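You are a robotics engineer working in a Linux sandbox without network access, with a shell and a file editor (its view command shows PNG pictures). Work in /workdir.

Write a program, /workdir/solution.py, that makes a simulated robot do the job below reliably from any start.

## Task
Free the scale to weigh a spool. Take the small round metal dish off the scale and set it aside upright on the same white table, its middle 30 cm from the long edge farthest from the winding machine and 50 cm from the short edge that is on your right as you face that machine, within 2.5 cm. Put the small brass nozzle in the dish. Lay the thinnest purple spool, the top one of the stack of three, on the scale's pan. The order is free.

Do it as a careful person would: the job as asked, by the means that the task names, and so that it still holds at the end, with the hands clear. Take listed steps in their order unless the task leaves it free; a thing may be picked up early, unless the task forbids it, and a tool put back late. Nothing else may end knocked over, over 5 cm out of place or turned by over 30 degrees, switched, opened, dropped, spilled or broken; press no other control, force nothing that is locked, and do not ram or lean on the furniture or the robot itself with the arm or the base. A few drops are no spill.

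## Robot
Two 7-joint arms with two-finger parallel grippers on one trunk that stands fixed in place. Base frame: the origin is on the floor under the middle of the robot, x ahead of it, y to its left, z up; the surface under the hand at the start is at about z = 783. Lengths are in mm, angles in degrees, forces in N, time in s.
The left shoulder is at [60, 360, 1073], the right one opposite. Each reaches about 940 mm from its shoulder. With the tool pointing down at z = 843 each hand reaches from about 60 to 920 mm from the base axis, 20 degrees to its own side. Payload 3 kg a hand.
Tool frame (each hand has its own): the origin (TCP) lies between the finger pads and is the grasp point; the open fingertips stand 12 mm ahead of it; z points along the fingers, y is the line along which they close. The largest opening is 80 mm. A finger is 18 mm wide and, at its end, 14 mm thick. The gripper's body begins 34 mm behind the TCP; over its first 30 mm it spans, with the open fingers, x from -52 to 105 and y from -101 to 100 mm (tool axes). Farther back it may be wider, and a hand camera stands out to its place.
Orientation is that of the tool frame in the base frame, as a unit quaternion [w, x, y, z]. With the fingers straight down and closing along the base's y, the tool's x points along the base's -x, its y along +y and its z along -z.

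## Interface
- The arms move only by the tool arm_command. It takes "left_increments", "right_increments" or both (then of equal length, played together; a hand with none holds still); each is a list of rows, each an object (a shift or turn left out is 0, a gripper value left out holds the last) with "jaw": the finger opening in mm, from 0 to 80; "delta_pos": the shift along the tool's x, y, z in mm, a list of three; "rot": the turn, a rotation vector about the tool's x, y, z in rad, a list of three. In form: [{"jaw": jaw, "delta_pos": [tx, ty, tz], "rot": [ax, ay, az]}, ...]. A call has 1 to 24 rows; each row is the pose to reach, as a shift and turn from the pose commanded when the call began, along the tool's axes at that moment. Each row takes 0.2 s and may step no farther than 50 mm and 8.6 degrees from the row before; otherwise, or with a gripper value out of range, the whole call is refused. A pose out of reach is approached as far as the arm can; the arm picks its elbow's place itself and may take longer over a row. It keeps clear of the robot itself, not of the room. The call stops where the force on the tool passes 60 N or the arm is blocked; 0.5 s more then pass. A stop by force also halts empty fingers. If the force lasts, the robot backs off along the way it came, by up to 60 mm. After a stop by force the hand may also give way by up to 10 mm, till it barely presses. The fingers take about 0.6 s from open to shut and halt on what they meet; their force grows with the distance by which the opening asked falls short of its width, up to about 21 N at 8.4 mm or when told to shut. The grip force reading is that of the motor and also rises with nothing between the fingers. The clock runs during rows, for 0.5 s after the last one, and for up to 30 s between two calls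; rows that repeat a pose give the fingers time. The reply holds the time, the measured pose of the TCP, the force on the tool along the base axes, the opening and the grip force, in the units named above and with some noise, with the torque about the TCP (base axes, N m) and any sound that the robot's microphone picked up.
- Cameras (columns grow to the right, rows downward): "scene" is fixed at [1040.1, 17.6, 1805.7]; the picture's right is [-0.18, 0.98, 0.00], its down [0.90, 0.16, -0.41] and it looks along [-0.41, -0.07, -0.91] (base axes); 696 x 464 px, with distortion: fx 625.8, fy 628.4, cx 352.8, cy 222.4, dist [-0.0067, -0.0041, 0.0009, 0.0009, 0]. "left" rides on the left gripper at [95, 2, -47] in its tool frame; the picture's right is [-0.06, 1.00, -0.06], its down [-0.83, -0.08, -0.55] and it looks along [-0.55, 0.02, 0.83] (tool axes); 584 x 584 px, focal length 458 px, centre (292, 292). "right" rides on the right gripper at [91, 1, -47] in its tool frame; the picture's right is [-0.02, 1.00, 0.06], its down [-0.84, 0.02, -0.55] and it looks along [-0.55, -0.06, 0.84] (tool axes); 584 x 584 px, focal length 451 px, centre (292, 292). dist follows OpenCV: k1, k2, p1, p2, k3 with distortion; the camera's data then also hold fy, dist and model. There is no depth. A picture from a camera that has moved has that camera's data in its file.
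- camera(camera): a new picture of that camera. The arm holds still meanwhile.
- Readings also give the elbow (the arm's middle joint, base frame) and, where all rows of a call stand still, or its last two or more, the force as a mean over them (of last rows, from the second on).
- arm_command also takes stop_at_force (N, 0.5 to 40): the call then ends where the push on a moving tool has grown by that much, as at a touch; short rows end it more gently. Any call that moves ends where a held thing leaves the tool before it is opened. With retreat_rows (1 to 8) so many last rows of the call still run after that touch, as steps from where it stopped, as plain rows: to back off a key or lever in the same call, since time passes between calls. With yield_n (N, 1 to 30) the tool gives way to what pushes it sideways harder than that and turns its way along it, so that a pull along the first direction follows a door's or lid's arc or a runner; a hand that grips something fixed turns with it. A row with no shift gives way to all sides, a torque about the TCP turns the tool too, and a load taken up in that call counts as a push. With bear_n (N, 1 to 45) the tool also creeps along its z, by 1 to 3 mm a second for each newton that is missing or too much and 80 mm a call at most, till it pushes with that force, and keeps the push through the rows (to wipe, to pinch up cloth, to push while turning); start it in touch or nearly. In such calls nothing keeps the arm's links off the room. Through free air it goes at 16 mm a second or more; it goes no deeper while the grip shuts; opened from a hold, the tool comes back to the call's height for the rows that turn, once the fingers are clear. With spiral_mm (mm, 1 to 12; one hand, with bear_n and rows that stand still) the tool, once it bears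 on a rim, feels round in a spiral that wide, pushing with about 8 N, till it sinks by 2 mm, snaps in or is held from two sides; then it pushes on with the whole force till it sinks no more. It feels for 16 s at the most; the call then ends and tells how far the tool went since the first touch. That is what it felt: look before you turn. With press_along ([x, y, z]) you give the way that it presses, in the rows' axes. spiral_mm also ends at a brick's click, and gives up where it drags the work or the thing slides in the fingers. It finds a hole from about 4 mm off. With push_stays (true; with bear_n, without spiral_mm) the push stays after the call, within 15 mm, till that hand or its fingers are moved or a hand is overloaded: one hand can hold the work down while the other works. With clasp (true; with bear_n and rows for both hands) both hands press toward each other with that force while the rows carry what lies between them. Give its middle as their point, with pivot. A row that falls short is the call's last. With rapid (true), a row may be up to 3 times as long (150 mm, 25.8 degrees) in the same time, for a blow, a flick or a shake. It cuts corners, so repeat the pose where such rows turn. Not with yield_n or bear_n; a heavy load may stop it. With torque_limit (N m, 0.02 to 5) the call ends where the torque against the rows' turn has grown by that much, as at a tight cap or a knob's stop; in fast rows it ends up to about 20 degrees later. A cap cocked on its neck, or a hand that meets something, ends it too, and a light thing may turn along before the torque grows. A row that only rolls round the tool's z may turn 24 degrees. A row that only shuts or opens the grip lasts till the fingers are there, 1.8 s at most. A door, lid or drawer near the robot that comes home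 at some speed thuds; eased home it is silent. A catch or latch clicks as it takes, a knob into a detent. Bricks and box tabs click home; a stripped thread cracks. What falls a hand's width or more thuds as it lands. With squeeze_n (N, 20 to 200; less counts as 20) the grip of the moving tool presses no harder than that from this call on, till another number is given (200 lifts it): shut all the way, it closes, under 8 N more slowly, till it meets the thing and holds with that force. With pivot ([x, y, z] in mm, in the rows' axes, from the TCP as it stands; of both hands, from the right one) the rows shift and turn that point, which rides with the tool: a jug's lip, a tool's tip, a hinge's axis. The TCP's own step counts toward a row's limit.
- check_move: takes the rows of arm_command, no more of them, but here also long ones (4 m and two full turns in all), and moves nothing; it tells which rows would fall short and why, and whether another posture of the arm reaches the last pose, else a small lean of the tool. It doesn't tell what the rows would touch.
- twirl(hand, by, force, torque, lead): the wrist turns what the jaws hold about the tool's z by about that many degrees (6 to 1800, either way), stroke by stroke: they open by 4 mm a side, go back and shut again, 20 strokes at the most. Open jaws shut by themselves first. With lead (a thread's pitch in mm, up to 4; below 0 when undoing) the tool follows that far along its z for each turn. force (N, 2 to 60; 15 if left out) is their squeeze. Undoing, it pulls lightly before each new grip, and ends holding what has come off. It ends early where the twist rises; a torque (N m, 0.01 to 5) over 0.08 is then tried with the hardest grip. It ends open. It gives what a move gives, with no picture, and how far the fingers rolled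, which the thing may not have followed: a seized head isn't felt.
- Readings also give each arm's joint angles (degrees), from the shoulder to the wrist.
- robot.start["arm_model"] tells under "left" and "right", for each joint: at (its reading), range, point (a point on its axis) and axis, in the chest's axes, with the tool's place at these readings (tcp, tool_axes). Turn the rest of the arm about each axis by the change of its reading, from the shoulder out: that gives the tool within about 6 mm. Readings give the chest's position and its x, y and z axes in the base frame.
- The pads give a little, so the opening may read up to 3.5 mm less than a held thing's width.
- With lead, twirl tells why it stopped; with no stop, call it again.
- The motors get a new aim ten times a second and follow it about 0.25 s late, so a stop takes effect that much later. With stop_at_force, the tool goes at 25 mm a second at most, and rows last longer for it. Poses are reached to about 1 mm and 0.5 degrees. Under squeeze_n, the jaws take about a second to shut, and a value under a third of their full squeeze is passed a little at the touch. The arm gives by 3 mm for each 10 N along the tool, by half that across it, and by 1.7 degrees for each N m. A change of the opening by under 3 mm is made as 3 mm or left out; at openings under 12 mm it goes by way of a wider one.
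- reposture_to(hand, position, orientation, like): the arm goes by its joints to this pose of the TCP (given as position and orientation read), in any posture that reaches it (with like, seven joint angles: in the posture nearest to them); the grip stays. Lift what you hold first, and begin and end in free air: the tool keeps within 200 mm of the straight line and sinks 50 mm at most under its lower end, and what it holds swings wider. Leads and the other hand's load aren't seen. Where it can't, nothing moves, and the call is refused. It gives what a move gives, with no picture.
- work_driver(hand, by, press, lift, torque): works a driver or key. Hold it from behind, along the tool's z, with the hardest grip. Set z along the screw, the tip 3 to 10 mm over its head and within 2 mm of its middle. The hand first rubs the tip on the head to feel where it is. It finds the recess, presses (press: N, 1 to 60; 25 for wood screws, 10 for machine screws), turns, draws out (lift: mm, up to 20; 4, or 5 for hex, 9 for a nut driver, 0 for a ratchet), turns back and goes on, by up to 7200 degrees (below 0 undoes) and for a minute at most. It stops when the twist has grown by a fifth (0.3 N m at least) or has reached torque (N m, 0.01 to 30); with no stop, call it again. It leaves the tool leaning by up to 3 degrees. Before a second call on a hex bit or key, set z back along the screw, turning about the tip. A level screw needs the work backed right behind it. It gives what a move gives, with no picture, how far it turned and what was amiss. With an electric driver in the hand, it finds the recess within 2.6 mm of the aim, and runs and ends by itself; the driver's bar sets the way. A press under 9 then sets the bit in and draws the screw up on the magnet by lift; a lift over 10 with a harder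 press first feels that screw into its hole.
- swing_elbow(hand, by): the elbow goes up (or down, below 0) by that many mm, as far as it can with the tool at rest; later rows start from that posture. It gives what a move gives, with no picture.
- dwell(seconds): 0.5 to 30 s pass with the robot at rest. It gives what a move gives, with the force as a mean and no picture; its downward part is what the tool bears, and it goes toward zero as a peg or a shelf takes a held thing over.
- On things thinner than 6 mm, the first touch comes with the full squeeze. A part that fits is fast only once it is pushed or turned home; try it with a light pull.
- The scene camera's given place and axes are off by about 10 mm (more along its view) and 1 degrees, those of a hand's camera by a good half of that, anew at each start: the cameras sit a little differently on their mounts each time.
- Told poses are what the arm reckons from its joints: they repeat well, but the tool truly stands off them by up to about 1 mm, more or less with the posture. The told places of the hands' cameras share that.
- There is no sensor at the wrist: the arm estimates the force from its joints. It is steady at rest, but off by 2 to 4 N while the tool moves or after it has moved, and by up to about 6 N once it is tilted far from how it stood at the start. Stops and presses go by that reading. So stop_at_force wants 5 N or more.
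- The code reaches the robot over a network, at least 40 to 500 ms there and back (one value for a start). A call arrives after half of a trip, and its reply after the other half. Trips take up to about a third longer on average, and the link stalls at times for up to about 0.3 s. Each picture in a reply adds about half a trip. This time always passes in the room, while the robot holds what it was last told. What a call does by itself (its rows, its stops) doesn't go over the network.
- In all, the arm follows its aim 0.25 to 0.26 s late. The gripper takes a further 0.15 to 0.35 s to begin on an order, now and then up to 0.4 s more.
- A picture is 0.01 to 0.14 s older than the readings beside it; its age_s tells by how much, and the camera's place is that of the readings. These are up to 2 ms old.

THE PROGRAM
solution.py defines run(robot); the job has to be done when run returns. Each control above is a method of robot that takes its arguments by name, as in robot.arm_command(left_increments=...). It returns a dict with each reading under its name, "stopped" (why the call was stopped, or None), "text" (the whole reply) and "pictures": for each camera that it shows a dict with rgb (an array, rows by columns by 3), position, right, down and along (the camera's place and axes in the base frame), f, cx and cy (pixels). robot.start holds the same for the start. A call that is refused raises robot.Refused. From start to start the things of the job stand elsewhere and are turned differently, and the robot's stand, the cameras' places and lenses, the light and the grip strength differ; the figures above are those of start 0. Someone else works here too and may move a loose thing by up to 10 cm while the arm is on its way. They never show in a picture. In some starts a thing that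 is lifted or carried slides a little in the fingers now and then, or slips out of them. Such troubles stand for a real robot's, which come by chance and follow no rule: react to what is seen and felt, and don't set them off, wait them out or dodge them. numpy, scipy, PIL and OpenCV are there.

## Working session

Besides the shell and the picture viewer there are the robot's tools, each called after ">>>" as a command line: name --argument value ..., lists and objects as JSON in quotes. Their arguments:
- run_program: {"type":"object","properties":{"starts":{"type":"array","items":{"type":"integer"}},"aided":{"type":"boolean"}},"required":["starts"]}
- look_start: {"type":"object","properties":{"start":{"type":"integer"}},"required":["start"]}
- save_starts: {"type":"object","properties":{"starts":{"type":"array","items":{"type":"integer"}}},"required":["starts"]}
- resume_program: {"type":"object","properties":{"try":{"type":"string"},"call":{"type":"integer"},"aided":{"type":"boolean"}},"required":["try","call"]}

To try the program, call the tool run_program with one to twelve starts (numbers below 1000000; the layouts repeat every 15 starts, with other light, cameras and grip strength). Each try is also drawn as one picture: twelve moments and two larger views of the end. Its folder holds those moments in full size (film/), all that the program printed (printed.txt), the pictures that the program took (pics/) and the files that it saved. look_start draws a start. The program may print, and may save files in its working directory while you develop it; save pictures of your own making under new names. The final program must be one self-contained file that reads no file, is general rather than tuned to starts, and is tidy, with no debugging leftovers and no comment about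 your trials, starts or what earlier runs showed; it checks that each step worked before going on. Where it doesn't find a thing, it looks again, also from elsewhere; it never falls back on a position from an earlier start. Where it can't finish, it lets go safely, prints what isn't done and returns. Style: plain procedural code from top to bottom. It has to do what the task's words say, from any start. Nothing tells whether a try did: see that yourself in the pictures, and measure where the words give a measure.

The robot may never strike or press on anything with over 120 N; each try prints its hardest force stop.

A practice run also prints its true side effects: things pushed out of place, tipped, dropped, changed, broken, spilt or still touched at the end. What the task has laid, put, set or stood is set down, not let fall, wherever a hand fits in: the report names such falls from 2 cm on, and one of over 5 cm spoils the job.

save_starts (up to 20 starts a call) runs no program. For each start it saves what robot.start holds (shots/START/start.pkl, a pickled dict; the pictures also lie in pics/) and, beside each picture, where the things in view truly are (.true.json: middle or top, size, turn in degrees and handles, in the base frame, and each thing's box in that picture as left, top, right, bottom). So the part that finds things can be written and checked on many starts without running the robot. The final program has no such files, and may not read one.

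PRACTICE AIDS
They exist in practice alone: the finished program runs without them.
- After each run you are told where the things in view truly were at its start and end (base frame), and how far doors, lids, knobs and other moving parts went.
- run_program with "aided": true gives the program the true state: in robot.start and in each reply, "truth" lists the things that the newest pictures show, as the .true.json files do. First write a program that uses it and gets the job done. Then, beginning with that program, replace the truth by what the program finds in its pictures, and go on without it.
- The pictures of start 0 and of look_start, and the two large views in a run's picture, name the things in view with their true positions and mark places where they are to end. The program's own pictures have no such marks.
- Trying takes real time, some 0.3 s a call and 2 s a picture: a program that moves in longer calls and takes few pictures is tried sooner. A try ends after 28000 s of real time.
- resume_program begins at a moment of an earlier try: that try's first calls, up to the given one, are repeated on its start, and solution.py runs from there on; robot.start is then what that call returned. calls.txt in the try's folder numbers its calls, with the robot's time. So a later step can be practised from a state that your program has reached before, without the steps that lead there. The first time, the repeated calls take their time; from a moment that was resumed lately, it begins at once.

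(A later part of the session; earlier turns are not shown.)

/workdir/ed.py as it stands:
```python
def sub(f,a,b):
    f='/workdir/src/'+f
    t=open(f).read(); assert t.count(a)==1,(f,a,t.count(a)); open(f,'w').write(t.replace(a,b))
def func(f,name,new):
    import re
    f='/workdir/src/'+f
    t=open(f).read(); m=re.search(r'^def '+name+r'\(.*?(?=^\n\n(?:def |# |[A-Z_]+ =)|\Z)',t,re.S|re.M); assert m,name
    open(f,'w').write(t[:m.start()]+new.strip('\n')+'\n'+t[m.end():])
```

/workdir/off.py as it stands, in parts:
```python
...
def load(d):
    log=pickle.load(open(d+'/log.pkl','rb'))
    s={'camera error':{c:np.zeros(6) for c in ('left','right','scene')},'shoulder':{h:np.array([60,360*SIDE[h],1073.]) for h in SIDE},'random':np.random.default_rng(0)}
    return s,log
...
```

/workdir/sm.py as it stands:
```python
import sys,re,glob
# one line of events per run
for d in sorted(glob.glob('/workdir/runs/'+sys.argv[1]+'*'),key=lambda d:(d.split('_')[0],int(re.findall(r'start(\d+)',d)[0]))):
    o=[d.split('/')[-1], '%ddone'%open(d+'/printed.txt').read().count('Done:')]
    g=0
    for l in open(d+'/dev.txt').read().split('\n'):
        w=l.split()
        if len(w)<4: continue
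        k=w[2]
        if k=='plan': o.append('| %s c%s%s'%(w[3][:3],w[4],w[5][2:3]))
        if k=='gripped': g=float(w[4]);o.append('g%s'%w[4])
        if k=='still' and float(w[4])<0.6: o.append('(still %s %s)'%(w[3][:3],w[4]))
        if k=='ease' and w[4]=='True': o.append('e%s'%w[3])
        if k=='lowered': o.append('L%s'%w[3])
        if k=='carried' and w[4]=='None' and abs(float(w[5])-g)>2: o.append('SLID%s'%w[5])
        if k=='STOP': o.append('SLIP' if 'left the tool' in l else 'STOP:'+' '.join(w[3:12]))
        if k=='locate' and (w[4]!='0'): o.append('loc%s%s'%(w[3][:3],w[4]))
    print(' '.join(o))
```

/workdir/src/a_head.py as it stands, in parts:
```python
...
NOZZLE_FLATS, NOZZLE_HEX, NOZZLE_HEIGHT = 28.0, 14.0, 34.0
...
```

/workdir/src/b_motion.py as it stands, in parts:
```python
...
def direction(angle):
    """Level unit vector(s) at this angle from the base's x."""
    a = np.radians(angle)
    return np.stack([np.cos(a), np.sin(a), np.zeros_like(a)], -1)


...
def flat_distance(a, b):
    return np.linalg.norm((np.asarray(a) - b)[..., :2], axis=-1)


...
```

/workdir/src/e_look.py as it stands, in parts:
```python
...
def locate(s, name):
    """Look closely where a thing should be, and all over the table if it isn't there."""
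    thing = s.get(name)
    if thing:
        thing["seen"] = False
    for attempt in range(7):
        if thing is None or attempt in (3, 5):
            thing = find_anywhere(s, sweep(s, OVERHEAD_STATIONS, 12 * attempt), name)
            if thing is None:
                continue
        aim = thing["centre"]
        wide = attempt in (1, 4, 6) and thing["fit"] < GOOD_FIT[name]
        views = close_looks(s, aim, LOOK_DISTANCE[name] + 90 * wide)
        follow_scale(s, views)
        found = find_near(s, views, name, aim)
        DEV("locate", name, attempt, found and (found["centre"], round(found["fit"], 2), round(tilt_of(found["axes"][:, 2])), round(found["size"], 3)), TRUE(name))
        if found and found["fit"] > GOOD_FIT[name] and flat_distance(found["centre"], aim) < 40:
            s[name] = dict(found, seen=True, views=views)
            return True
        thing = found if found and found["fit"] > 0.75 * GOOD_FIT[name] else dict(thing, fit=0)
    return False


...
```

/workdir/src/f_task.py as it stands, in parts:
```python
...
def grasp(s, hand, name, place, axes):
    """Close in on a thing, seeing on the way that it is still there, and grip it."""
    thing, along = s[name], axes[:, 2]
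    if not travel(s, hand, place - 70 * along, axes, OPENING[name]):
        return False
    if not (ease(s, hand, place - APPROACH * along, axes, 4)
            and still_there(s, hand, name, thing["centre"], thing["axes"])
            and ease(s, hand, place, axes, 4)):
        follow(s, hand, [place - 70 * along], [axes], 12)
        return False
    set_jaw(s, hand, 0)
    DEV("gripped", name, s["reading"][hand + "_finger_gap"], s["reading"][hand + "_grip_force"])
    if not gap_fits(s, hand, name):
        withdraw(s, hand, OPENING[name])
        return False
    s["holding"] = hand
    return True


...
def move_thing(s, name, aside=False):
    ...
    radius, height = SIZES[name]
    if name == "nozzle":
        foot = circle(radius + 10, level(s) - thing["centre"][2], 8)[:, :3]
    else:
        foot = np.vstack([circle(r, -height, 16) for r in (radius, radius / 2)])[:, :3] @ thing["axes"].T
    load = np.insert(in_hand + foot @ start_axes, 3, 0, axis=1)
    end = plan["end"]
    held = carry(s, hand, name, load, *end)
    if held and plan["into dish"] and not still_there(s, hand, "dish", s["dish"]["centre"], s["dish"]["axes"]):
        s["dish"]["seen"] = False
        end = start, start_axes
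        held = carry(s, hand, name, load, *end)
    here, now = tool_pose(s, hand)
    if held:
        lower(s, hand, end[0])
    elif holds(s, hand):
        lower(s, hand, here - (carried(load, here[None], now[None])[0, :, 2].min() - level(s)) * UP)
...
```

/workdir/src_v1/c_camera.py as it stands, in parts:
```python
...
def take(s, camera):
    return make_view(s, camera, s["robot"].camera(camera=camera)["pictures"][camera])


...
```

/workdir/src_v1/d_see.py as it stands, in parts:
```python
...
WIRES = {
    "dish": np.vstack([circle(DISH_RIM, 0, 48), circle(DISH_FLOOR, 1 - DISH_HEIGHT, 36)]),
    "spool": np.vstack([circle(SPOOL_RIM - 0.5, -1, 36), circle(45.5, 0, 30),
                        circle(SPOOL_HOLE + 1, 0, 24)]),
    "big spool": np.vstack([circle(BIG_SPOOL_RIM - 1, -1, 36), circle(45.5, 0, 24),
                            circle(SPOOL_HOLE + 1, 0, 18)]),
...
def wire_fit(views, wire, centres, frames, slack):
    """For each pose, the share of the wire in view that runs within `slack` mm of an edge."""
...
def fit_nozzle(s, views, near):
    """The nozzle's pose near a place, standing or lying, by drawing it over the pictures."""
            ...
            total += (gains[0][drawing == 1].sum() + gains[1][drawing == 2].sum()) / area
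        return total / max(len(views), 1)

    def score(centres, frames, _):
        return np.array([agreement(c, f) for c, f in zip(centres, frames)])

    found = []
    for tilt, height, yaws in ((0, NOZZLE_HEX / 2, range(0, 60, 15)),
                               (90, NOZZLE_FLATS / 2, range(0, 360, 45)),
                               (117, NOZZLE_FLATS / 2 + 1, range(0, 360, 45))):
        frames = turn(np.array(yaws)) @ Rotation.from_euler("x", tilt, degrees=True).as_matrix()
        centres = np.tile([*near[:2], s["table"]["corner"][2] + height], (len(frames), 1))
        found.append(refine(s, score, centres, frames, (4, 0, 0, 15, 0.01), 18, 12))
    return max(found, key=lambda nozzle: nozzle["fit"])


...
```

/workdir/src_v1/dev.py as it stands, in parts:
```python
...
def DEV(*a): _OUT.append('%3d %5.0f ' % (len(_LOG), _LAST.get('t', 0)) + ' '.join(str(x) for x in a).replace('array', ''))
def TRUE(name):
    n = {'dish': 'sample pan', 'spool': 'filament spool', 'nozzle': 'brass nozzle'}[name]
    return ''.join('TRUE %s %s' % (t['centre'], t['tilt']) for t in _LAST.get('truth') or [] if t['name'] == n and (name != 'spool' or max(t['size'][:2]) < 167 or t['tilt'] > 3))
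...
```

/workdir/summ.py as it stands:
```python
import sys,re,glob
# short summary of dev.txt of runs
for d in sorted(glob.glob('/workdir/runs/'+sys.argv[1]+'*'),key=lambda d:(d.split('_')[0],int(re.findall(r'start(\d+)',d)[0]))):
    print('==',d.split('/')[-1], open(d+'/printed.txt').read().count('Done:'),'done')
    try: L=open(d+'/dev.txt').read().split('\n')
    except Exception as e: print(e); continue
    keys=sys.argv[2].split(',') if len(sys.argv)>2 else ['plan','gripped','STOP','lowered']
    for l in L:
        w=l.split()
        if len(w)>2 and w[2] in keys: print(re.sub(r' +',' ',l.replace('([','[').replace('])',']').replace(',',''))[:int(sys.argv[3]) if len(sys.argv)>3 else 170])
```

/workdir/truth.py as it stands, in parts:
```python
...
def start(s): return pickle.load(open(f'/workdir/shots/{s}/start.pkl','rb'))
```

>>> run_program --starts '[0,1,4,5,10,13]' --aided true

```text
start 0: the program ran to its end; ended at 227 s after 122 calls; force stops 0; side effects: none; picture: runs/014_start0/film.png
truly, at the start (base frame, mm): sample pan middle [811.0, 167.0, 889.0], turned 130.0 degrees; weighing table top top [672.0, 60.0, 783.0], turned -88.0 degrees; brass nozzle middle [869.0, -293.0, 800.0], turned 30.0 degrees; filament spool middle [585.0, 140.0, 919.0], turned -22.0 degrees; counting scale pan top [880.0, 203.0, 871.0], turned -13.0 degrees; filament spool middle [585.0, 144.0, 874.0], turned -84.0 degrees; filament spool middle [590.0, 141.0, 816.0], turned -97.0 degrees; work order middle [554.0, 461.0, 783.0], its own corners [[438.0, 516.0, 783.0], [463.0, 371.0, 783.0], [670.0, 406.0, 783.0], [645.0, 552.0, 784.0]], 100% lying open; cleaning rag middle [535.0, -152.0, 784.0], its own corners [[444.0, -55.0, 784.0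], [481.0, -269.0, 784.0], [620.0, -248.0, 784.0], [583.0, -34.0, 784.0]], 100% lying open
truly, at the end (base frame, mm): sample pan middle [669.0, -84.0, 801.0], turned 164.0 degrees; weighing table top top [672.0, 60.0, 783.0], turned -88.0 degrees; brass nozzle middle [675.0, -85.0, 804.0], turned 25.0 degrees; filament spool middle [883.0, 202.0, 891.0], turned -22.0 degrees; counting scale pan top [880.0, 203.0, 871.0], turned -13.0 degrees; work order middle [554.0, 461.0, 783.0], its own corners [[438.0, 516.0, 783.0], [463.0, 371.0, 783.0], [670.0, 406.0, 783.0], [645.0, 552.0, 784.0]], 100% lying open; filament spool middle [642.0, -438.0, 816.0], turned -88.0 degrees
truly, parts that move: counting scale tare key slides from 0 (shut) to 2 (open) mm: -0 at the start, -0 to -0 on the way, -0 at the end
Done: the dish set aside at its spot on the table
Done: the top spool laid on the scale's pan
Done: the nozzle put in the dish

start 1: the program ran to its end; ended at 248 s after 116 calls; force stops 0; side effects: none; picture: runs/014_start1/film.png
truly, at the start (base frame, mm): sample pan middle [911.0, 211.0, 880.0], turned 109.0 degrees; weighing table top top [657.0, 18.0, 775.0], turned -91.0 degrees; brass nozzle middle [696.0, -343.0, 792.0], turned -146.0 degrees; filament spool middle [575.0, 95.0, 911.0], turned -4.0 degrees; counting scale pan top [863.0, 158.0, 863.0], turned -11.0 degrees; cleaning rag middle [512.0, -188.0, 775.0], its own corners [[424.0, -87.0, 776.0], [453.0, -303.0, 776.0], [592.0, -287.0, 776.0], [564.0, -72.0, 776.0]], 100% lying open; filament spool middle [573.0, 89.0, 866.0], turned -130.0 degrees; filament spool middle [606.0, -477.0, 808.0], turned -91.0 degrees; filament spool middle [573.0, 82.0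, 808.0], turned -77.0 degrees
truly, at the end (base frame, mm): sample pan middle [651.0, -126.0, 792.0], turned 147.0 degrees; weighing table top top [657.0, 18.0, 775.0], turned -91.0 degrees; brass nozzle middle [654.0, -129.0, 795.0], turned -145.0 degrees; filament spool middle [863.0, 156.0, 883.0], turned -6.0 degrees; counting scale pan top [863.0, 158.0, 863.0], turned -11.0 degrees; filament spool middle [606.0, -477.0, 808.0], turned -91.0 degrees; work order middle [556.0, 424.0, 775.0], its own corners [[442.0, 484.0, 775.0], [461.0, 337.0, 775.0], [669.0, 364.0, 775.0], [650.0, 511.0, 776.0]], 100% lying open
truly, parts that move: line fifteen winder clamp lever turns from 0 (shut) to 70 (open) degrees: 0 at the start, 0 to 0 on the way, 0 at the end; counting scale tare key slides from 0 (shut) to 2 (open) mm: -0 at the start, -0 to -0 on the way, -0 at the end
Done: the dish set aside at its spot on the table
Done: the top spool laid on the scale's pan
Done: the nozzle put in the dish

start 4: the program ran to its end; ended at 245 s after 130 calls; force stops 0; side effects: none; picture: runs/014_start4/film.png
truly, at the start (base frame, mm): sample pan middle [923.0, 81.0, 892.0], turned -171.0 degrees; weighing table top top [671.0, -84.0, 786.0], turned -96.0 degrees; brass nozzle middle [749.0, -472.0, 803.0], turned 164.0 degrees; filament spool middle [588.0, -26.0, 922.0], turned -108.0 degrees; counting scale pan top [857.0, 24.0, 874.0], turned -9.0 degrees; filament spool middle [585.0, -21.0, 877.0], turned 64.0 degrees; cleaning rag middle [509.0, -277.0, 787.0], its own corners [[431.0, -169.0, 787.0], [441.0, -386.0, 787.0], [581.0, -383.0, 787.0], [571.0, -166.0, 787.0]], 100% lying open; filament spool middle [584.0, -6.0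, 819.0], turned -115.0 degrees; marker pen middle [776.0, -335.0, 796.0], turned -69.0 degrees; work order middle [606.0, 329.0, 787.0], its own corners [[498.0, 398.0, 787.0], [504.0, 251.0, 787.0], [714.0, 260.0, 787.0], [708.0, 407.0, 788.0]], 100% lying open; filament spool middle [579.0, -574.0, 819.0], turned -96.0 degrees
truly, at the end (base frame, mm): sample pan middle [656.0, -228.0, 804.0], turned 145.0 degrees; weighing table top top [671.0, -84.0, 786.0], turned -96.0 degrees; brass nozzle middle [655.0, -226.0, 807.0], turned 119.0 degrees; filament spool middle [856.0, 24.0, 894.0], turned -108.0 degrees; counting scale pan top [857.0, 24.0, 874.0], turned -9.0 degrees; filament spool middle [579.0, -574.0, 819.0], turned -96.0 degrees
truly, parts that move: counting scale tare key slides from 0 (shut) to 2 (open) mm: -0 at the start, -0 to -0 on the way, -0 at the end; line fifteen winder clamp lever turns from 0 (shut) to 70 (open) degrees: 0 at the start, 0 to 0 on the way, 0 at the end; line fifteen winder reset button slides from 0 (shut) to 4 (open) mm: -0 at the start, -0 to -0 on the way, -0 at the end; line fifteen winder spindle turns from 0 (shut) to 360 (open) degrees: 0 at the start, 0 to 0 on the way, 0 at the end
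Done: the dish set aside at its spot on the table
Done: the top spool laid on the scale's pan
Done: the nozzle put in the dish

start 5: the program ran to its end; ended at 689 s after 348 calls; force stops 0; side effects: none; picture: runs/014_start5/film.png
truly, at the start (base frame, mm): sample pan middle [799.0, 237.0, 892.0], turned 24.0 degrees; weighing table top top [635.0, 31.0, 786.0], turned -85.0 degrees; brass nozzle middle [814.0, -410.0, 803.0], turned -54.0 degrees; filament spool middle [561.0, 103.0, 922.0], turned 151.0 degrees; counting scale pan top [818.0, 177.0, 874.0], turned -7.0 degrees; filament spool middle [554.0, 102.0, 877.0], turned 132.0 degrees; marker pen middle [781.0, -144.0, 795.0], turned -71.0 degrees; cleaning rag middle [512.0, -189.0, 787.0], its own corners [[414.0, -98.0, 787.0], [465.0, -309.0, 787.0], [602.0, -279.0, 787.0], [551.0, -68.0, 787.0]], 100% lying open; filament spool middle [543.0, 97.0, 819.0], turned -92.0 degrees; filament spool middle [636.0, -467.0, 819.0], turned -85.0 degrees; counting scale tare key middle [869.0, 20.0, 839.0], slid to -0.0 (shut 0.0, open 2.0)
truly, at the end (base frame, mm): sample pan middle [643.0, -115.0, 804.0], turned 27.0 degrees; weighing table top top [635.0, 31.0, 786.0], turned -85.0 degrees; brass nozzle middle [721.0, -376.0, 798.0], turned 128.0 degrees; filament spool middle [819.0, 180.0, 894.0], turned 146.0 degrees; counting scale pan top [818.0, 177.0, 874.0], turned -7.0 degrees; work order middle [492.0, 425.0, 786.0], its own corners [[373.0, 472.0, 786.0], [407.0, 328.0, 786.0], [612.0, 377.0, 786.0], [578.0, 521.0, 787.0]], 100% lying open; filament spool middle [636.0, -467.0, 819.0], turned -85.0 degrees
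truly, parts that move: counting scale tare key slides from 0 (shut) to 2 (open) mm: -0 at the start, -0 to -0 on the way, -0 at the end; line fifteen winder length dial turns from 0 (shut) to 100 (open) degrees: 100 at the start, 100 to 100 on the way, 100 at the end; line fifteen winder clamp lever turns from 0 (shut) to 70 (open) degrees: 0 at the start, 0 to 0 on the way, 0 at the end; line fifteen winder spindle turns from 0 (shut) to 360 (open) degrees: 0 at the start, 0 to 0 on the way, 0 at the end
Done: the dish set aside at its spot on the table
Done: the top spool laid on the scale's pan
Not done: the nozzle put in the dish

start 10: the program ran to its end; ended at 216 s after 121 calls; force stops 0; side effects: none; picture: runs/014_start10/film.png
truly, at the start (base frame, mm): sample pan middle [833.0, 139.0, 891.0], turned 2.0 degrees; weighing table top top [709.0, -33.0, 786.0], turned -94.0 degrees; brass nozzle middle [905.0, -278.0, 802.0], turned -131.0 degrees; filament spool middle [614.0, 36.0, 921.0], turned 98.0 degrees; counting scale pan top [875.0, 96.0, 873.0], turned -14.0 degrees; filament spool middle [610.0, 36.0, 876.0], turned -165.0 degrees; work order middle [630.0, 378.0, 786.0], its own corners [[520.0, 444.0, 786.0], [531.0, 296.0, 786.0], [740.0, 312.0, 786.0], [729.0, 460.0, 787.0]], 100% lying open; cleaning rag middle [553.0, -231.0, 786.0], its own corners [[472.0, -126.0, 786.0], [489.0, -342.0, 786.0], [629.0, -334.0, 786.0], [611.0, -118.0, 786.0]], 100% lying open; filament spool middle [618.0, 40.0, 818.0], turned -108.0 degrees
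truly, at the end (base frame, mm): sample pan middle [694.0, -179.0, 803.0], turned -69.0 degrees; weighing table top top [709.0, -33.0, 786.0], turned -94.0 degrees; brass nozzle middle [701.0, -179.0, 806.0], turned -147.0 degrees; filament spool middle [870.0, 95.0, 893.0], turned 95.0 degrees; counting scale pan top [875.0, 96.0, 873.0], turned -14.0 degrees; filament spool middle [633.0, -525.0, 818.0], turned -94.0 degrees; work order middle [630.0, 378.0, 786.0], its own corners [[520.0, 444.0, 786.0], [531.0, 296.0, 786.0], [740.0, 312.0, 786.0], [729.0, 460.0, 787.0]], 100% lying open
truly, parts that move: counting scale tare key slides from 0 (shut) to 2 (open) mm: -0 at the start, -0 to -0 on the way, -0 at the end
Done: the dish set aside at its spot on the table
Done: the top spool laid on the scale's pan
Done: the nozzle put in the dish

start 13: the program ran to its end; ended at 244 s after 128 calls; force stops 0; side effects: none; picture: runs/014_start13/film.png
truly, at the start (base frame, mm): sample pan middle [809.0, 240.0, 895.0], turned 104.0 degrees; weighing table top top [662.0, 95.0, 789.0], turned -84.0 degrees; brass nozzle middle [827.0, -268.0, 806.0], turned 147.0 degrees; filament spool middle [582.0, 160.0, 925.0], turned -88.0 degrees; counting scale pan top [844.0, 262.0, 877.0], turned -3.0 degrees; cleaning rag middle [543.0, -126.0, 790.0], its own corners [[444.0, -37.0, 790.0], [498.0, -247.0, 790.0], [635.0, -215.0, 790.0], [581.0, -5.0, 790.0]], 100% lying open; filament spool middle [582.0, 161.0, 880.0], turned -100.0 degrees; filament spool middle [671.0, -403.0, 822.0], turned -84.0 degrees; filament spool middle [581.0, 173.0, 822.0], turned -78.0 degrees
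truly, at the end (base frame, mm): sample pan middle [673.0, -50.0, 807.0], turned 108.0 degrees; weighing table top top [662.0, 95.0, 789.0], turned -84.0 degrees; brass nozzle middle [674.0, -51.0, 810.0], turned 139.0 degrees; filament spool middle [843.0, 259.0, 897.0], turned -89.0 degrees; counting scale pan top [844.0, 262.0, 877.0], turned -3.0 degrees; work order middle [514.0, 487.0, 790.0], its own corners [[394.0, 532.0, 790.0], [430.0, 389.0, 790.0], [634.0, 441.0, 790.0], [597.0, 584.0, 791.0]], 100% lying open; filament spool middle [671.0, -403.0, 822.0], turned -84.0 degrees
truly, parts that move: counting scale tare key slides from 0 (shut) to 2 (open) mm: -0 at the start, -0 to -0 on the way, -0 at the end; line fifteen winder clamp lever turns from 0 (shut) to 70 (open) degrees: 0 at the start, 0 to 0 on the way, 0 at the end
Done: the dish set aside at its spot on the table
Done: the top spool laid on the scale's pan
Done: the nozzle put in the dish
```

```bash
cd /workdir && python3 sm.py 014 | cut -c1-420; for k in 0 1 4 5 10 13; do python3 summ.py 014_start$k STOP,locate 130 | grep -A1 TESTDROP | grep locate | head -1; done; python3 summ.py 014_start5 STOP,locate,plan,still,carried,ease,gripped 150 | grep -A24 -m1 'locate nozzle'
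```

```text
014_start0 3done | dis c0.0l g4.1 STOP:TESTDROP dish 0.32 locdis1 | dis c0.08l g4.1 L-0.9 | spo c0.04l g57.0 e4.6 L-0.4 | noz c1.41r g31.1 e5.9 L0.9
014_start1 3done | dis c0.33l g4.1 STOP:TESTDROP dish 0.33 | dis c0.22l g2.9 e5.6 L0.6 | spo c0.0l g54.7 L-1.1 | noz c4.22r g30.8 e6.1 L1.1
014_start4 3done | dis c3.55l g5.0 STOP:TESTDROP dish 0.43 | dis c0.5r (still dis 0.09) locdis1 | dis c3.06r g5.0 e6.3 L1.2 | spo c1.48l g55.5 L-3.6 | noz c1.66r g30.8 e6.6 L1.5
014_start5 2done | dis c0.0l g4.4 STOP:TESTDROP dish 0.55 locdis1 | dis c0.5r g3.4 e5.1 L0.1 | spo c0.5l g55.1 SLIP | spo c0.02l g56.2 e15.1 e15.1 L23.1 | noz c1.35r (still noz -0.01) locnoz1 | noz c7.53r (still noz 0.16) | noz c7.33r (still noz -0.01) | noz c7.53r (still noz 0.08) | noz c7.93r (still noz 0.11) | noz c7.33r (still noz 0.1) | noz c7.44r (still noz 0.24) | noz c7.69r (still noz 0.08) | noz c7.29r (stil
014_start10 3done | dis c1.17l g3.8 STOP:TESTDROP dish 0.5 locdis1 | dis c0.5r g3.2 e3.3 L-1.7 | spo c1.1l g57.4 L-2.5 | noz c3.56r g30.4 e8.3 L3.3
014_start13 3done | dis c0.0l g4.2 STOP:TESTDROP dish 0.73 | dis c0.01l g4.0 e4.7 L-0.4 | spo c0.0l g55.2 e5.1 L0.1 | noz c0.9r g30.5 SLIP | noz c0.9r g30.5 e5.6 L0.5
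 20 80 locate dish 0 ([770.2 -35.8 819.4] 0.82 0 0.999) TRUE [768.0 -38.0 801.0] 0
 20 89 locate dish 0 ([869.2 82.7 898.1] 0.87 0 0.991) TRUE [869.0 83.0 880.0] 0
 20 77 locate dish 0 ([817.3 -42.1 913.3] 0.86 0 1.001) TRUE [816.0 -42.0 892.0] 0
 20 88 locate dish 0 ([782.4 -56.6 821.3] 0.85 0 0.988) TRUE [783.0 -57.0 804.0] 0
 20 72 locate dish 0 ([ 760.3 -132.8 821.4] 0.79 0 1.012) TRUE [759.0 -133.0 803.0] 0
 20 76 locate dish 0 ([716.8 37.9 827.6] 0.87 0 0.999) TRUE [716.0 38.0 807.0] 0
 35 219 locate nozzle 0 ([ 814.6 -410.3 791.8] 0.77 0 0.98) TRUE [814.0 -410.0 803.0] 0
 35 219 plan nozzle 1.35 ('right' [ 814.3 -410.4 799.5] [5.6 5. 0. ] [ 644.8 -115. 802.5] [5.6 5. 0. ])
 35 224 ease 0.7 False 
 36 224 still nozzle -0.01 [-37.8 -8.1 7. ] TRUE [753.0 -420.0 803.0] 0
 38 231 locate nozzle 0 ([ 752.5 -420.6 791.8] 0.94 0 1.005) TRUE [753.0 -420.0 803.0] 0
 40 235 locate nozzle 1 ([ 753.4 -420.5 791.8] 0.81 0 0.981) TRUE [753.0 -420.0 803.0] 0
 40 235 plan nozzle 7.53 ('right' [ 754.7 -420.1 801.2] [-164.9 20. 0. ] [ 639. -116.3 804.2] [-164.9 20. 0. ])
 40 244 ease 0.4 False 
 41 244 still nozzle 0.16 [0.9 0.6 0. ] TRUE [753.0 -420.0 803.0] 0
 43 253 locate nozzle 0 ([ 753.3 -420.5 791.8] 0.81 0 0.995) TRUE [753.0 -420.0 803.0] 0
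 43 253 plan nozzle 7.33 ('right' [ 754.5 -419.9 801.2] [-153.8 20. 0. ] [ 639.3 -117.2 804.2] [-153.8 20. 0. ])
 43 261 ease 0.6 False 
 44 261 still nozzle -0.01 [0.8 0.7 0. ] TRUE [753.0 -420.0 803.0] 0
 46 270 locate nozzle 0 ([ 753.2 -420.5 791.8] 0.87 0 0.965) TRUE [753.0 -420.0 803.0] 0
 46 270 plan nozzle 7.53 ('right' [ 754.5 -420. 801.2] [-158. 20. 0.] [ 639.1 -116.9 804.2] [-158. 20. 0.])
 46 278 ease 0.2 False 
 47 278 still nozzle 0.08 [0.4 0.5 0. ] TRUE [753.0 -420.0 803.0] 0
 49 287 locate nozzle 0 ([ 753.6 -420.3 791.8] 0.83 0 0.982) TRUE [753.0 -420.0 803.0] 0
 49 287 plan nozzle 7.93 ('right' [ 754.9 -419.9 801.2] [-163.2 20. 0. ] [ 639. -116.5 804.2] [-163.2 20. 0. ])
 49 296 ease 0.6 False 
 50 296 still nozzle 0.11 [-0. 0.2 0. ] TRUE [753.0 -420.0 803.0] 0
 52 305 locate nozzle 0 ([ 753.4 -420.1 791.8] 0.86 0 0.974) TRUE [753.0 -420.0 803.0] 0
 52 305 plan nozzle 7.33 ('right' [ 754.7 -419.7 801.2] [-163.5 20. 0. ] [ 639. -116.4 804.2] [-163.5 20. 0. ])
 52 313 ease 1.3 False 
 53 313 still nozzle 0.1 [0.1 0.3 0. ] TRUE [753.0 -420.0 803.0] 0
```

```bash
cd /workdir && cat > pics.py <<'E'
import sys,pickle,numpy as np
from PIL import Image,ImageDraw
# pics.py scale cols run:idx ...
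sc,cols=float(sys.argv[1]),int(sys.argv[2]);ims=[];C={}
for a in sys.argv[3:]:
    d,ii=a.split(':')
    L=pickle.load(open('/workdir/runs/%s/log.pkl'%d,'rb'))
    for i in ii.split(','):
        im=Image.fromarray(np.asarray(L[int(i)]['rgb']));im=im.resize((int(im.width*sc),int(im.height*sc)),Image.LANCZOS);ImageDraw.Draw(im).text((3,3),d+':'+i,fill=(255,0,0));ims.append(im)
w,h=ims[0].size;M=Image.new('RGB',(w*cols,h*((len(ims)+cols-1)//cols)))
for k,i in enumerate(ims): M.paste(i,(w*(k%cols),h*(k//cols)))
M.save('/tmp/m.png')
E
python3 pics.py 0.7 3 014_start5:38,40,43;  python3 summ.py 014_start5 STOP,locate,plan,still,carried,gripped 150 | tail -14
```

```text
115 612 still nozzle 0.01 [3.1 4.9 0. ] TRUE [721.0 -376.0 798.0] 126
117 620 locate nozzle 0 ([ 725.6 -382.3 799.8] 0.93 117 0.996) TRUE [721.0 -376.0 798.0] 126
117 620 plan nozzle 20.22 ('right' [ 728.5 -379.9 801.2] [-139.7 20. 0. ] [ 641.5 -116.2 804.2] [-139.7 20. 0. ])
118 628 still nozzle 0.11 [2.1 5.2 0. ] TRUE [721.0 -376.0 798.0] 126
120 637 locate nozzle 0 ([ 725.6 -382.5 799.8] 0.92 117 1.005) TRUE [721.0 -376.0 798.0] 126
120 637 plan nozzle 20.22 ('right' [ 728.6 -380.3 801.2] [-143.9 20. 0. ] [ 641.4 -116.1 804.2] [-143.9 20. 0. ])
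121 644 still nozzle 0.13 [1.9 4.7 0. ] TRUE [721.0 -376.0 798.0] 126
123 653 locate nozzle 0 ([ 725.9 -382.4 799.8] 0.95 117 1.015) TRUE [721.0 -376.0 798.0] 126
123 653 plan nozzle 19.42 ('right' [ 728.7 -379.9 801.2] [-138.5 20. 0. ] [ 641.5 -116.3 804.2] [-138.5 20. 0. ])
124 661 still nozzle 0.11 [ 3.5 7.5 -1. ] TRUE [721.0 -376.0 798.0] 126
126 669 locate nozzle 0 ([ 725.4 -382.3 799.8] 0.94 117 0.998) TRUE [721.0 -376.0 798.0] 126
126 669 plan nozzle 20.42 ('right' [ 728.2 -379.7 801.2] [-136.3 20. 0. ] [ 641.6 -116.3 804.2] [-136.3 20. 0. ])
127 677 still nozzle 0.07 [2.9 6.3 0. ] TRUE [721.0 -376.0 798.0] 126
129 685 locate nozzle 0 ([ 725.8 -382.3 799.8] 0.93 117 0.991) TRUE [721.0 -376.0 798.0] 126
```

View /tmp/m.png

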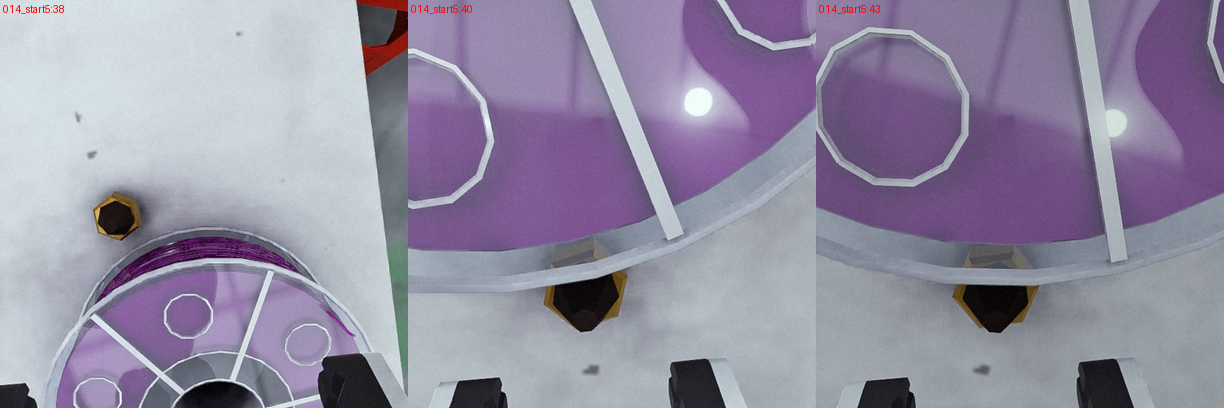

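```bash
cd /workdir && python3 summ.py 014_start5 STOP,locate,plan,still,carried,gripped,ease,lowered 170 | awk '$2>313' | grep -B14 -A1 -m1 '798.0\] 12'
```

```text
 76 426 plan nozzle 8.29 ('right' [ 754.3 -419.4 801.2] [-147.9 20. 0. ] [ 639.4 -117. 804.2] [-147.9 20. 0. ])
 76 433 ease 0.9 False 
 77 433 still nozzle 0.1 [1.9 0.6 0. ] TRUE [753.0 -420.0 803.0] 0
 79 442 locate nozzle 0 ([ 753.2 -420.3 791.8] 0.83 0 0.987) TRUE [753.0 -420.0 803.0] 0
 81 447 locate dish 0 ([ 643.4 -115. 820.8] 0.87 0 0.996) TRUE [643.0 -115.0 804.0] 0
 83 452 locate spool 0 ([820.7 180.2 911. ] 0.87 0 1.012) TRUE [819.0 180.0 894.0] 0
 85 460 locate nozzle 0 ([ 753.3 -420.3 791.8] 0.85 0 0.972) TRUE [753.0 -420.0 803.0] 0
 85 460 plan nozzle 8.06 ('right' [ 756. -417.7 801.2] [-135. 20. 0.] [ 641.7 -116.7 804.2] [-135. 20. 0.])
 85 467 ease 1.0 False 
 86 467 still nozzle 0.38 [0.8 1.1 0. ] TRUE [753.0 -420.0 803.0] 0
 86 471 ease 0.7 False 
 86 472 gripped nozzle 30.7 23.3
 86 475 STOP carry stopped in row 11 (right hand): the held thing left the tool; the commanded pose is now th [] [756.6 -417.8 862.8]
 86 475 carried nozzle stopped in row 11 (right hand): the held thing left the tool 0.0 [ 756.6 -417.8 862.8]
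 88 485 locate nozzle 0 ([ 725.4 -382.5 799.8] 0.87 117 0.979) TRUE [721.0 -376.0 798.0] 126
 90 489 locate nozzle 1 ([ 725.1 -382.5 799.8] 0.94 117 1.003) TRUE [721.0 -376.0 798.0] 126
```

```bash
cd /workdir && python3 - <<'E'
from ed import *
sub('e_look.py','''    thing = s.get(name)
    if thing:
        thing["seen"] = False
''','''    thing = last = s.get(name)
    if thing:
        thing["seen"] = False
''')
sub('e_look.py','''            s[name] = dict(found, seen=True, views=views)
''','''            # A thing that the nearing hand missed, and that has not moved, was only hidden from it.
            hidden = last and "missed" in last and flat_distance(found["centre"], last["centre"]) < 6
            s[name] = dict(found, seen=True, views=views, hidden=hidden)
''')
func('e_look.py','still_there','''
def still_there(s, hand, name):
    """Whether a new picture by this hand's camera shows a thing where it was last seen."""
    thing, view = s[name], take(s, hand)
    if name == "nozzle":
        nozzle = fit_nozzle(s, [view], thing["centre"])
        DEV("still", name, round(nozzle["fit"], 2), nozzle["centre"] - thing["centre"], TRUE(name))
        there = nozzle["fit"] > 0.3 and flat_distance(nozzle["centre"], thing["centre"]) < 6
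    else:
        frame = thing["axes"] * thing["size"]
        DEV("still", name, round(wire_fit([view], WIRES[name], thing["centre"][None], frame[None], 4.5)[0], 2), thing["centre"], TRUE(name))
        there = wire_fit([view], WIRES[name], thing["centre"][None], frame[None], 4.5)[0] > 0.45
    if not there:
        thing["missed"] = True
    return there or thing["hidden"]
''')
sub('f_task.py','still_there(s, hand, name, thing["centre"], thing["axes"])','still_there(s, hand, name)')
sub('f_task.py','''    thing, along = s[name], axes[:, 2]
''','''    along = axes[:, 2]
''')
sub('f_task.py','still_there(s, hand, "dish", s["dish"]["centre"], s["dish"]["axes"])','still_there(s, hand, "dish")')
sub('d_see.py','(117, NOZZLE_FLATS / 2 + 1,','(124, NOZZLE_FLATS / 2 + 2,')
sub('d_see.py','(90, NOZZLE_FLATS / 2,','(90, NOZZLE_FLATS / 2 + 1,')
E
cat > x_stage.py <<'E'

# practice only: stage hard cases
_spot, _dest, _inp, _ST = dish_spot, destinations, in_place, {'off': True, 'noz': True}
def dish_spot(s): return _spot(s) + (np.array([15., -40, 0]) if _ST['off'] else 0)
def in_place(s, name):
    r = _inp(s, name)
    if name == 'nozzle' and r: _ST['off'] = False
    return r
def destinations(s, name, aside):
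    if name == 'nozzle' and _ST['noz']:
        b = s['big spool']['centre']; u = (s['robot'].start['pictures']['scene']['position'][0] * 7.31) % 1
        if flat_distance(b, s[name]['centre']) < 135: _ST['noz'] = False
        else: return [(np.array([*(b + r * direction(5. + 70 * u))[:2], s[name]['centre'][2]]), 30 + 3 * (r - 125)) for r in (125, 128, 131)]
    return _dest(s, name, aside)
E
./build.sh dev x_stage.py
```

```text
1247 solution.py
```

>>> run_program --starts '[1,5,6,13,14]' --aided true

```text
start 1: the program ran to its end; ended at 347 s after 162 calls; force stops 1, the hardest at 60 N; side effects: none; picture: runs/015_start1/film.png
truly, at the start (base frame, mm): sample pan middle [911.0, 211.0, 880.0], turned 109.0 degrees; weighing table top top [657.0, 18.0, 775.0], turned -91.0 degrees; brass nozzle middle [696.0, -343.0, 792.0], turned -146.0 degrees; filament spool middle [575.0, 95.0, 911.0], turned -4.0 degrees; counting scale pan top [863.0, 158.0, 863.0], turned -11.0 degrees; cleaning rag middle [512.0, -188.0, 775.0], its own corners [[424.0, -87.0, 776.0], [453.0, -303.0, 776.0], [592.0, -287.0, 776.0], [564.0, -72.0, 776.0]], 100% lying open; filament spool middle [573.0, 89.0, 866.0], turned -130.0 degrees; filament spool middle [606.0, -477.0, 808.0], turned -91.0 degrees; filament spool middle [573.0, 82.0, 808.0], turned -77.0 degrees
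truly, at the end (base frame, mm): sample pan middle [651.0, -127.0, 792.0], turned 107.0 degrees; weighing table top top [657.0, 18.0, 775.0], turned -91.0 degrees; brass nozzle middle [646.0, -130.0, 795.0], turned -148.0 degrees; filament spool middle [864.0, 156.0, 883.0], turned -6.0 degrees; counting scale pan top [863.0, 158.0, 863.0], turned -11.0 degrees; filament spool middle [606.0, -477.0, 808.0], turned -91.0 degrees; work order middle [556.0, 424.0, 775.0], its own corners [[442.0, 484.0, 775.0], [461.0, 337.0, 775.0], [669.0, 364.0, 775.0], [650.0, 511.0, 776.0]], 100% lying open
truly, parts that move: line fifteen winder clamp lever turns from 0 (shut) to 70 (open) degrees: 0 at the start, 0 to 0 on the way, 0 at the end; counting scale tare key slides from 0 (shut) to 2 (open) mm: -0 at the start, -0 to -0 on the way, -0 at the end
Done: the dish set aside at its spot on the table
Done: the top spool laid on the scale's pan
Done: the nozzle put in the dish

start 5: the program ran to its end; ended at 331 s after 175 calls; force stops 0; side effects: none; picture: runs/015_start5/film.png
truly, at the start (base frame, mm): sample pan middle [799.0, 237.0, 892.0], turned 24.0 degrees; weighing table top top [635.0, 31.0, 786.0], turned -85.0 degrees; brass nozzle middle [814.0, -410.0, 803.0], turned -54.0 degrees; filament spool middle [561.0, 103.0, 922.0], turned 151.0 degrees; counting scale pan top [818.0, 177.0, 874.0], turned -7.0 degrees; filament spool middle [554.0, 102.0, 877.0], turned 132.0 degrees; marker pen middle [781.0, -144.0, 795.0], turned -71.0 degrees; cleaning rag middle [512.0, -189.0, 787.0], its own corners [[414.0, -98.0, 787.0], [465.0, -309.0, 787.0], [602.0, -279.0, 787.0], [551.0, -68.0, 787.0]], 100% lying open; filament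 spool middle [543.0, 97.0, 819.0], turned -92.0 degrees; filament spool middle [636.0, -467.0, 819.0], turned -85.0 degrees; counting scale tare key middle [869.0, 20.0, 839.0], slid to -0.0 (shut 0.0, open 2.0)
truly, at the end (base frame, mm): sample pan middle [642.0, -114.0, 804.0], turned 28.0 degrees; weighing table top top [635.0, 31.0, 786.0], turned -85.0 degrees; brass nozzle middle [637.0, -120.0, 807.0], turned -62.0 degrees; filament spool middle [814.0, 178.0, 894.0], turned 150.0 degrees; counting scale pan top [818.0, 177.0, 874.0], turned -7.0 degrees; work order middle [492.0, 425.0, 786.0], its own corners [[373.0, 472.0, 786.0], [407.0, 328.0, 786.0], [612.0, 377.0, 786.0], [578.0, 521.0, 787.0]], 100% lying open; filament spool middle [636.0, -467.0, 819.0], turned -85.0 degrees
truly, parts that move: counting scale tare key slides from 0 (shut) to 2 (open) mm: -0 at the start, -0 to -0 on the way, -0 at the end; line fifteen winder length dial turns from 0 (shut) to 100 (open) degrees: 100 at the start, 100 to 100 on the way, 100 at the end; line fifteen winder clamp lever turns from 0 (shut) to 70 (open) degrees: 0 at the start, 0 to 0 on the way, 0 at the end
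Done: the dish set aside at its spot on the table
Done: the top spool laid on the scale's pan
Done: the nozzle put in the dish

start 6: the program ran to its end; ended at 331 s after 165 calls; force stops 0; side effects: none; picture: runs/015_start6/film.png
truly, at the start (base frame, mm): sample pan middle [916.0, 179.0, 879.0], turned -177.0 degrees; weighing table top top [713.0, 39.0, 773.0], turned -91.0 degrees; brass nozzle middle [819.0, -393.0, 790.0], turned -73.0 degrees; filament spool middle [603.0, 117.0, 909.0], turned -63.0 degrees; counting scale pan top [882.0, 189.0, 861.0], turned -11.0 degrees; filament spool middle [602.0, 114.0, 864.0], turned -179.0 degrees; work order middle [614.0, 446.0, 773.0], its own corners [[500.0, 506.0, 773.0], [519.0, 359.0, 773.0], [727.0, 385.0, 773.0], [709.0, 532.0, 774.0]], 100% lying open; filament spool middle [612.0, 119.0, 806.0], turned -109.0 degrees; cleaning rag middle [568.0, -166.0, 774.0], its own corners [[481.0, -66.0, 774.0], [509.0, -281.0, 774.0], [649.0, -266.0, 774.0], [620.0, -50.0, 774.0]], 100% lying open; filament spool middle [662.0, -456.0, 806.0], turned -91.0 degrees; counting scale middle [875.0, 154.0, 817.0], turned -11.0 degrees
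truly, at the end (base frame, mm): sample pan middle [706.0, -106.0, 791.0], turned 155.0 degrees; weighing table top top [713.0, 39.0, 773.0], turned -91.0 degrees; brass nozzle middle [701.0, -110.0, 794.0], turned -100.0 degrees; filament spool middle [881.0, 189.0, 881.0], turned -63.0 degrees; counting scale pan top [882.0, 189.0, 861.0], turned -11.0 degrees; filament spool middle [662.0, -456.0, 806.0], turned -91.0 degrees; work order middle [614.0, 446.0, 773.0], its own corners [[500.0, 506.0, 773.0], [519.0, 359.0, 773.0], [727.0, 385.0, 773.0], [709.0, 532.0, 774.0]], 100% lying open
truly, parts that move: counting scale tare key slides from 0 (shut) to 2 (open) mm: -0 at the start, -0 to -0 on the way, -0 at the end; line fifteen winder clamp lever turns from 0 (shut) to 70 (open) degrees: 0 at the start, 0 to 0 on the way, 0 at the end; line fifteen winder length dial turns from 0 (shut) to 100 (open) degrees: 100 at the start, 100 to 100 on the way, 100 at the end
Done: the dish set aside at its spot on the table
Done: the top spool laid on the scale's pan
Done: the nozzle put in the dish

start 13: the program ran to its end; ended at 320 s after 169 calls; force stops 0; side effects: none; picture: runs/015_start13/film.png
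truly, at the start (base frame, mm): sample pan middle [809.0, 240.0, 895.0], turned 104.0 degrees; weighing table top top [662.0, 95.0, 789.0], turned -84.0 degrees; brass nozzle middle [827.0, -268.0, 806.0], turned 147.0 degrees; filament spool middle [582.0, 160.0, 925.0], turned -88.0 degrees; counting scale pan top [844.0, 262.0, 877.0], turned -3.0 degrees; cleaning rag middle [543.0, -126.0, 790.0], its own corners [[444.0, -37.0, 790.0], [498.0, -247.0, 790.0], [635.0, -215.0, 790.0], [581.0, -5.0, 790.0]], 100% lying open; filament spool middle [582.0, 161.0, 880.0], turned -100.0 degrees; filament spool middle [671.0, -403.0, 822.0], turned -84.0 degrees; filament spool middle [581.0, 173.0, 822.0], turned -78.0 degrees
truly, at the end (base frame, mm): sample pan middle [674.0, -51.0, 807.0], turned 60.0 degrees; weighing table top top [662.0, 95.0, 789.0], turned -84.0 degrees; brass nozzle middle [675.0, -51.0, 810.0], turned 116.0 degrees; filament spool middle [841.0, 260.0, 897.0], turned -89.0 degrees; counting scale pan top [844.0, 262.0, 877.0], turned -3.0 degrees; work order middle [514.0, 487.0, 790.0], its own corners [[394.0, 532.0, 790.0], [430.0, 389.0, 790.0], [634.0, 441.0, 790.0], [597.0, 584.0, 791.0]], 100% lying open; filament spool middle [671.0, -403.0, 822.0], turned -84.0 degrees
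truly, parts that move: counting scale tare key slides from 0 (shut) to 2 (open) mm: -0 at the start, -0 to -0 on the way, -0 at the end; line fifteen winder clamp lever turns from 0 (shut) to 70 (open) degrees: 0 at the start, 0 to 0 on the way, 0 at the end
Done: the dish set aside at its spot on the table
Done: the top spool laid on the scale's pan
Done: the nozzle put in the dish

start 14: the program ran to its end; ended at 284 s after 152 calls; force stops 0; side effects: none; picture: runs/015_start14/film.png
truly, at the start (base frame, mm): sample pan middle [875.0, 75.0, 896.0], turned 46.0 degrees; weighing table top top [678.0, -1.0, 790.0], turned -92.0 degrees; brass nozzle middle [850.0, -437.0, 807.0], turned 20.0 degrees; filament spool middle [588.0, 65.0, 926.0], turned 57.0 degrees; counting scale pan top [882.0, 124.0, 878.0], turned -14.0 degrees; filament spool middle [593.0, 67.0, 881.0], turned 174.0 degrees; filament spool middle [616.0, -495.0, 823.0], turned -92.0 degrees; filament spool middle [604.0, 71.0, 823.0], turned -84.0 degrees; work order middle [587.0, 408.0, 790.0], its own corners [[475.0, 470.0, 790.0], [490.0, 323.0, 790.0], [699.0, 345.0, 790.0], [683.0, 492.0, 791.0]], 100% lying open; cleaning rag middle [528.0, -203.0, 791.0], its own corners [[443.0, -100.0, 791.0], [467.0, -316.0, 791.0], [607.0, -304.0, 791.0], [583.0, -88.0, 791.0]], 100% lying open
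truly, at the end (base frame, mm): sample pan middle [667.0, -146.0, 807.0], turned 31.0 degrees; weighing table top top [678.0, -1.0, 790.0], turned -92.0 degrees; brass nozzle middle [663.0, -149.0, 811.0], turned -70.0 degrees; filament spool middle [885.0, 126.0, 898.0], turned 60.0 degrees; counting scale pan top [882.0, 124.0, 878.0], turned -14.0 degrees; filament spool middle [616.0, -495.0, 823.0], turned -92.0 degrees; work order middle [587.0, 408.0, 790.0], its own corners [[475.0, 470.0, 790.0], [490.0, 323.0, 790.0], [699.0, 345.0, 790.0], [683.0, 492.0, 791.0]], 100% lying open
truly, parts that move: line fifteen winder clamp lever turns from 0 (shut) to 70 (open) degrees: 0 at the start, 0 to 0 on the way, 0 at the end; counting scale tare key slides from 0 (shut) to 2 (open) mm: -0 at the start, -0 to -0 on the way, -0 at the end
Done: the dish set aside at its spot on the table
Done: the top spool laid on the scale's pan
Done: the nozzle put in the dish
```

```bash
cd /workdir && python3 sm.py 015 | cut -c1-420; python3 summ.py 015_start1 STOP,locate,plan,still,carried,gripped,ease,lowered 190 | grep -B7 -A5 -m1 'STOP.*force'
```

```text
015_start1 3done | dis c0.14l g4.2 L-0.1 | spo c0.0l g54.5 e4.9 L-0.2 | noz c32.22r g30.4 e5.1 L0.0 | noz c7.72r (still noz 0.01) | noz c7.97r (still noz -0.32) g30.7 e6.3 L1.3 STOP:withdraw stopped in row 2 (right hand): the force | dis c0.6r g4.3 e6.3 L1.3 locnoz1
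015_start5 3done | dis c0.0l g3.6 L-0.1 | spo c0.0l g55.1 e7.5 L2.5 | noz c32.53r g30.7 SLIP | noz c32.03r g31.2 e4.5 L-0.5 | noz c6.83r (still noz -0.27) | noz c7.58r (still noz -0.12) g31.2 e6.0 L1.0 | dis c0.0r g2.9 e5.3 L0.2 locnoz1
015_start6 3done | dis c0.56l g4.6 e5.5 L0.4 | spo c0.1l g55.4 L-1.9 | noz c34.41r g30.6 e5.4 L0.4 | noz c6.52r (still noz -0.61) locnoz1 | noz c4.92r g30.4 e6.0 L1.0 | dis c0.21r g4.4 e5.2 L0.2 locnoz1
015_start13 3done | dis c0.1l g3.8 L-0.4 | spo c0.0l g55.2 e3.9 L-1.1 | noz c31.7r g30.5 e5.0 L-0.0 | noz c6.05r (still noz -0.6) locnoz1 | noz c2.0r g30.8 e6.0 L1.0 | dis c5.49r g3.8 e5.1 L0.1 locnoz1
015_start14 3done | dis c0.18l g3.5 e5.0 L-0.1 | spo c0.55l g56.6 e3.8 L-1.3 | noz c32.06r g30.8 e4.9 L-0.1 | noz c5.82r (still noz 0.39) g31.2 e6.4 L1.4 | dis c2.58r g3.5 e5.1 L0.1 locnoz1
 34 234 carried nozzle None 30.7 [ 727.4 -440.6 866.8]
 34 237 carried nozzle None 30.7 [ 680.2 -244.8 836.1]
 34 239 carried nozzle None 30.7 [ 662.5 -170.5 837. ]
 35 239 still dish 0.77 [ 666.3 -168.1 809.7] TRUE [666.0 -168.0 792.0] 0
 35 243 ease 0.6 False 
 35 246 ease 6.3 True 
 35 246 lowered 1.3 [1.2 -0.2 0.8] 30.7
 35 247 STOP withdraw stopped in row 2 (right hand): the force on the tool passed its limit at 60 N (the reading [] [662.5 -170.1 798.1]
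 37 256 locate nozzle 0 ([ 663.1 -170.7 781.1] 0.78 0 0.992) TRUE [663.0 -172.0 795.0] 0
 39 262 locate dish 0 ([ 668.6 -167.3 810.6] 0.9 0 0.994) TRUE [668.0 -168.0 792.0] 0
 41 267 locate nozzle 0 ([ 662.9 -170.6 781.1] 0.77 0 0.993) TRUE [663.0 -172.0 795.0] 0
 41 267 plan dish 0.6 ('right' [ 704.7 -146.4 797.6] [-60. -0. -11.] [ 687. -105.8 797.1] [-60. -0. -11.])
 41 274 ease 0.9 False 
```

```bash
cd /workdir && awk '$2>238 && $2<252' runs/015_start1/calls.txt; python3 summ.py 015_start1 plan 190 | sed -n 6p; cat > solution.py <<'E'
def run(robot):
    r = robot.start
    print(r['text'][:900])
    robot.camera(camera='right')
    g = r['right_finger_gap']
    r = robot.arm_command(right_increments=[{'jaw': g + 6}] * 2)
    print(r['stopped'], r['right_position'], r['right_ft_force'], r['right_finger_gap'], r['right_joint angles'])
    robot.camera(camera='right'); robot.camera(camera='scene')
E
```

```text
104 239.3 s arm_command
105 239.6 s camera
106 242.9 s arm_command
107 245.5 s arm_command
108 246.8 s arm_command
109 249.4 s arm_command
 33 216 plan nozzle 7.97 ('right' [ 727.6 -441.1 790.4] [-155.4 20. 0. ] [ 662. -170.1 793.4] [-155.4 20. 0. ])
```

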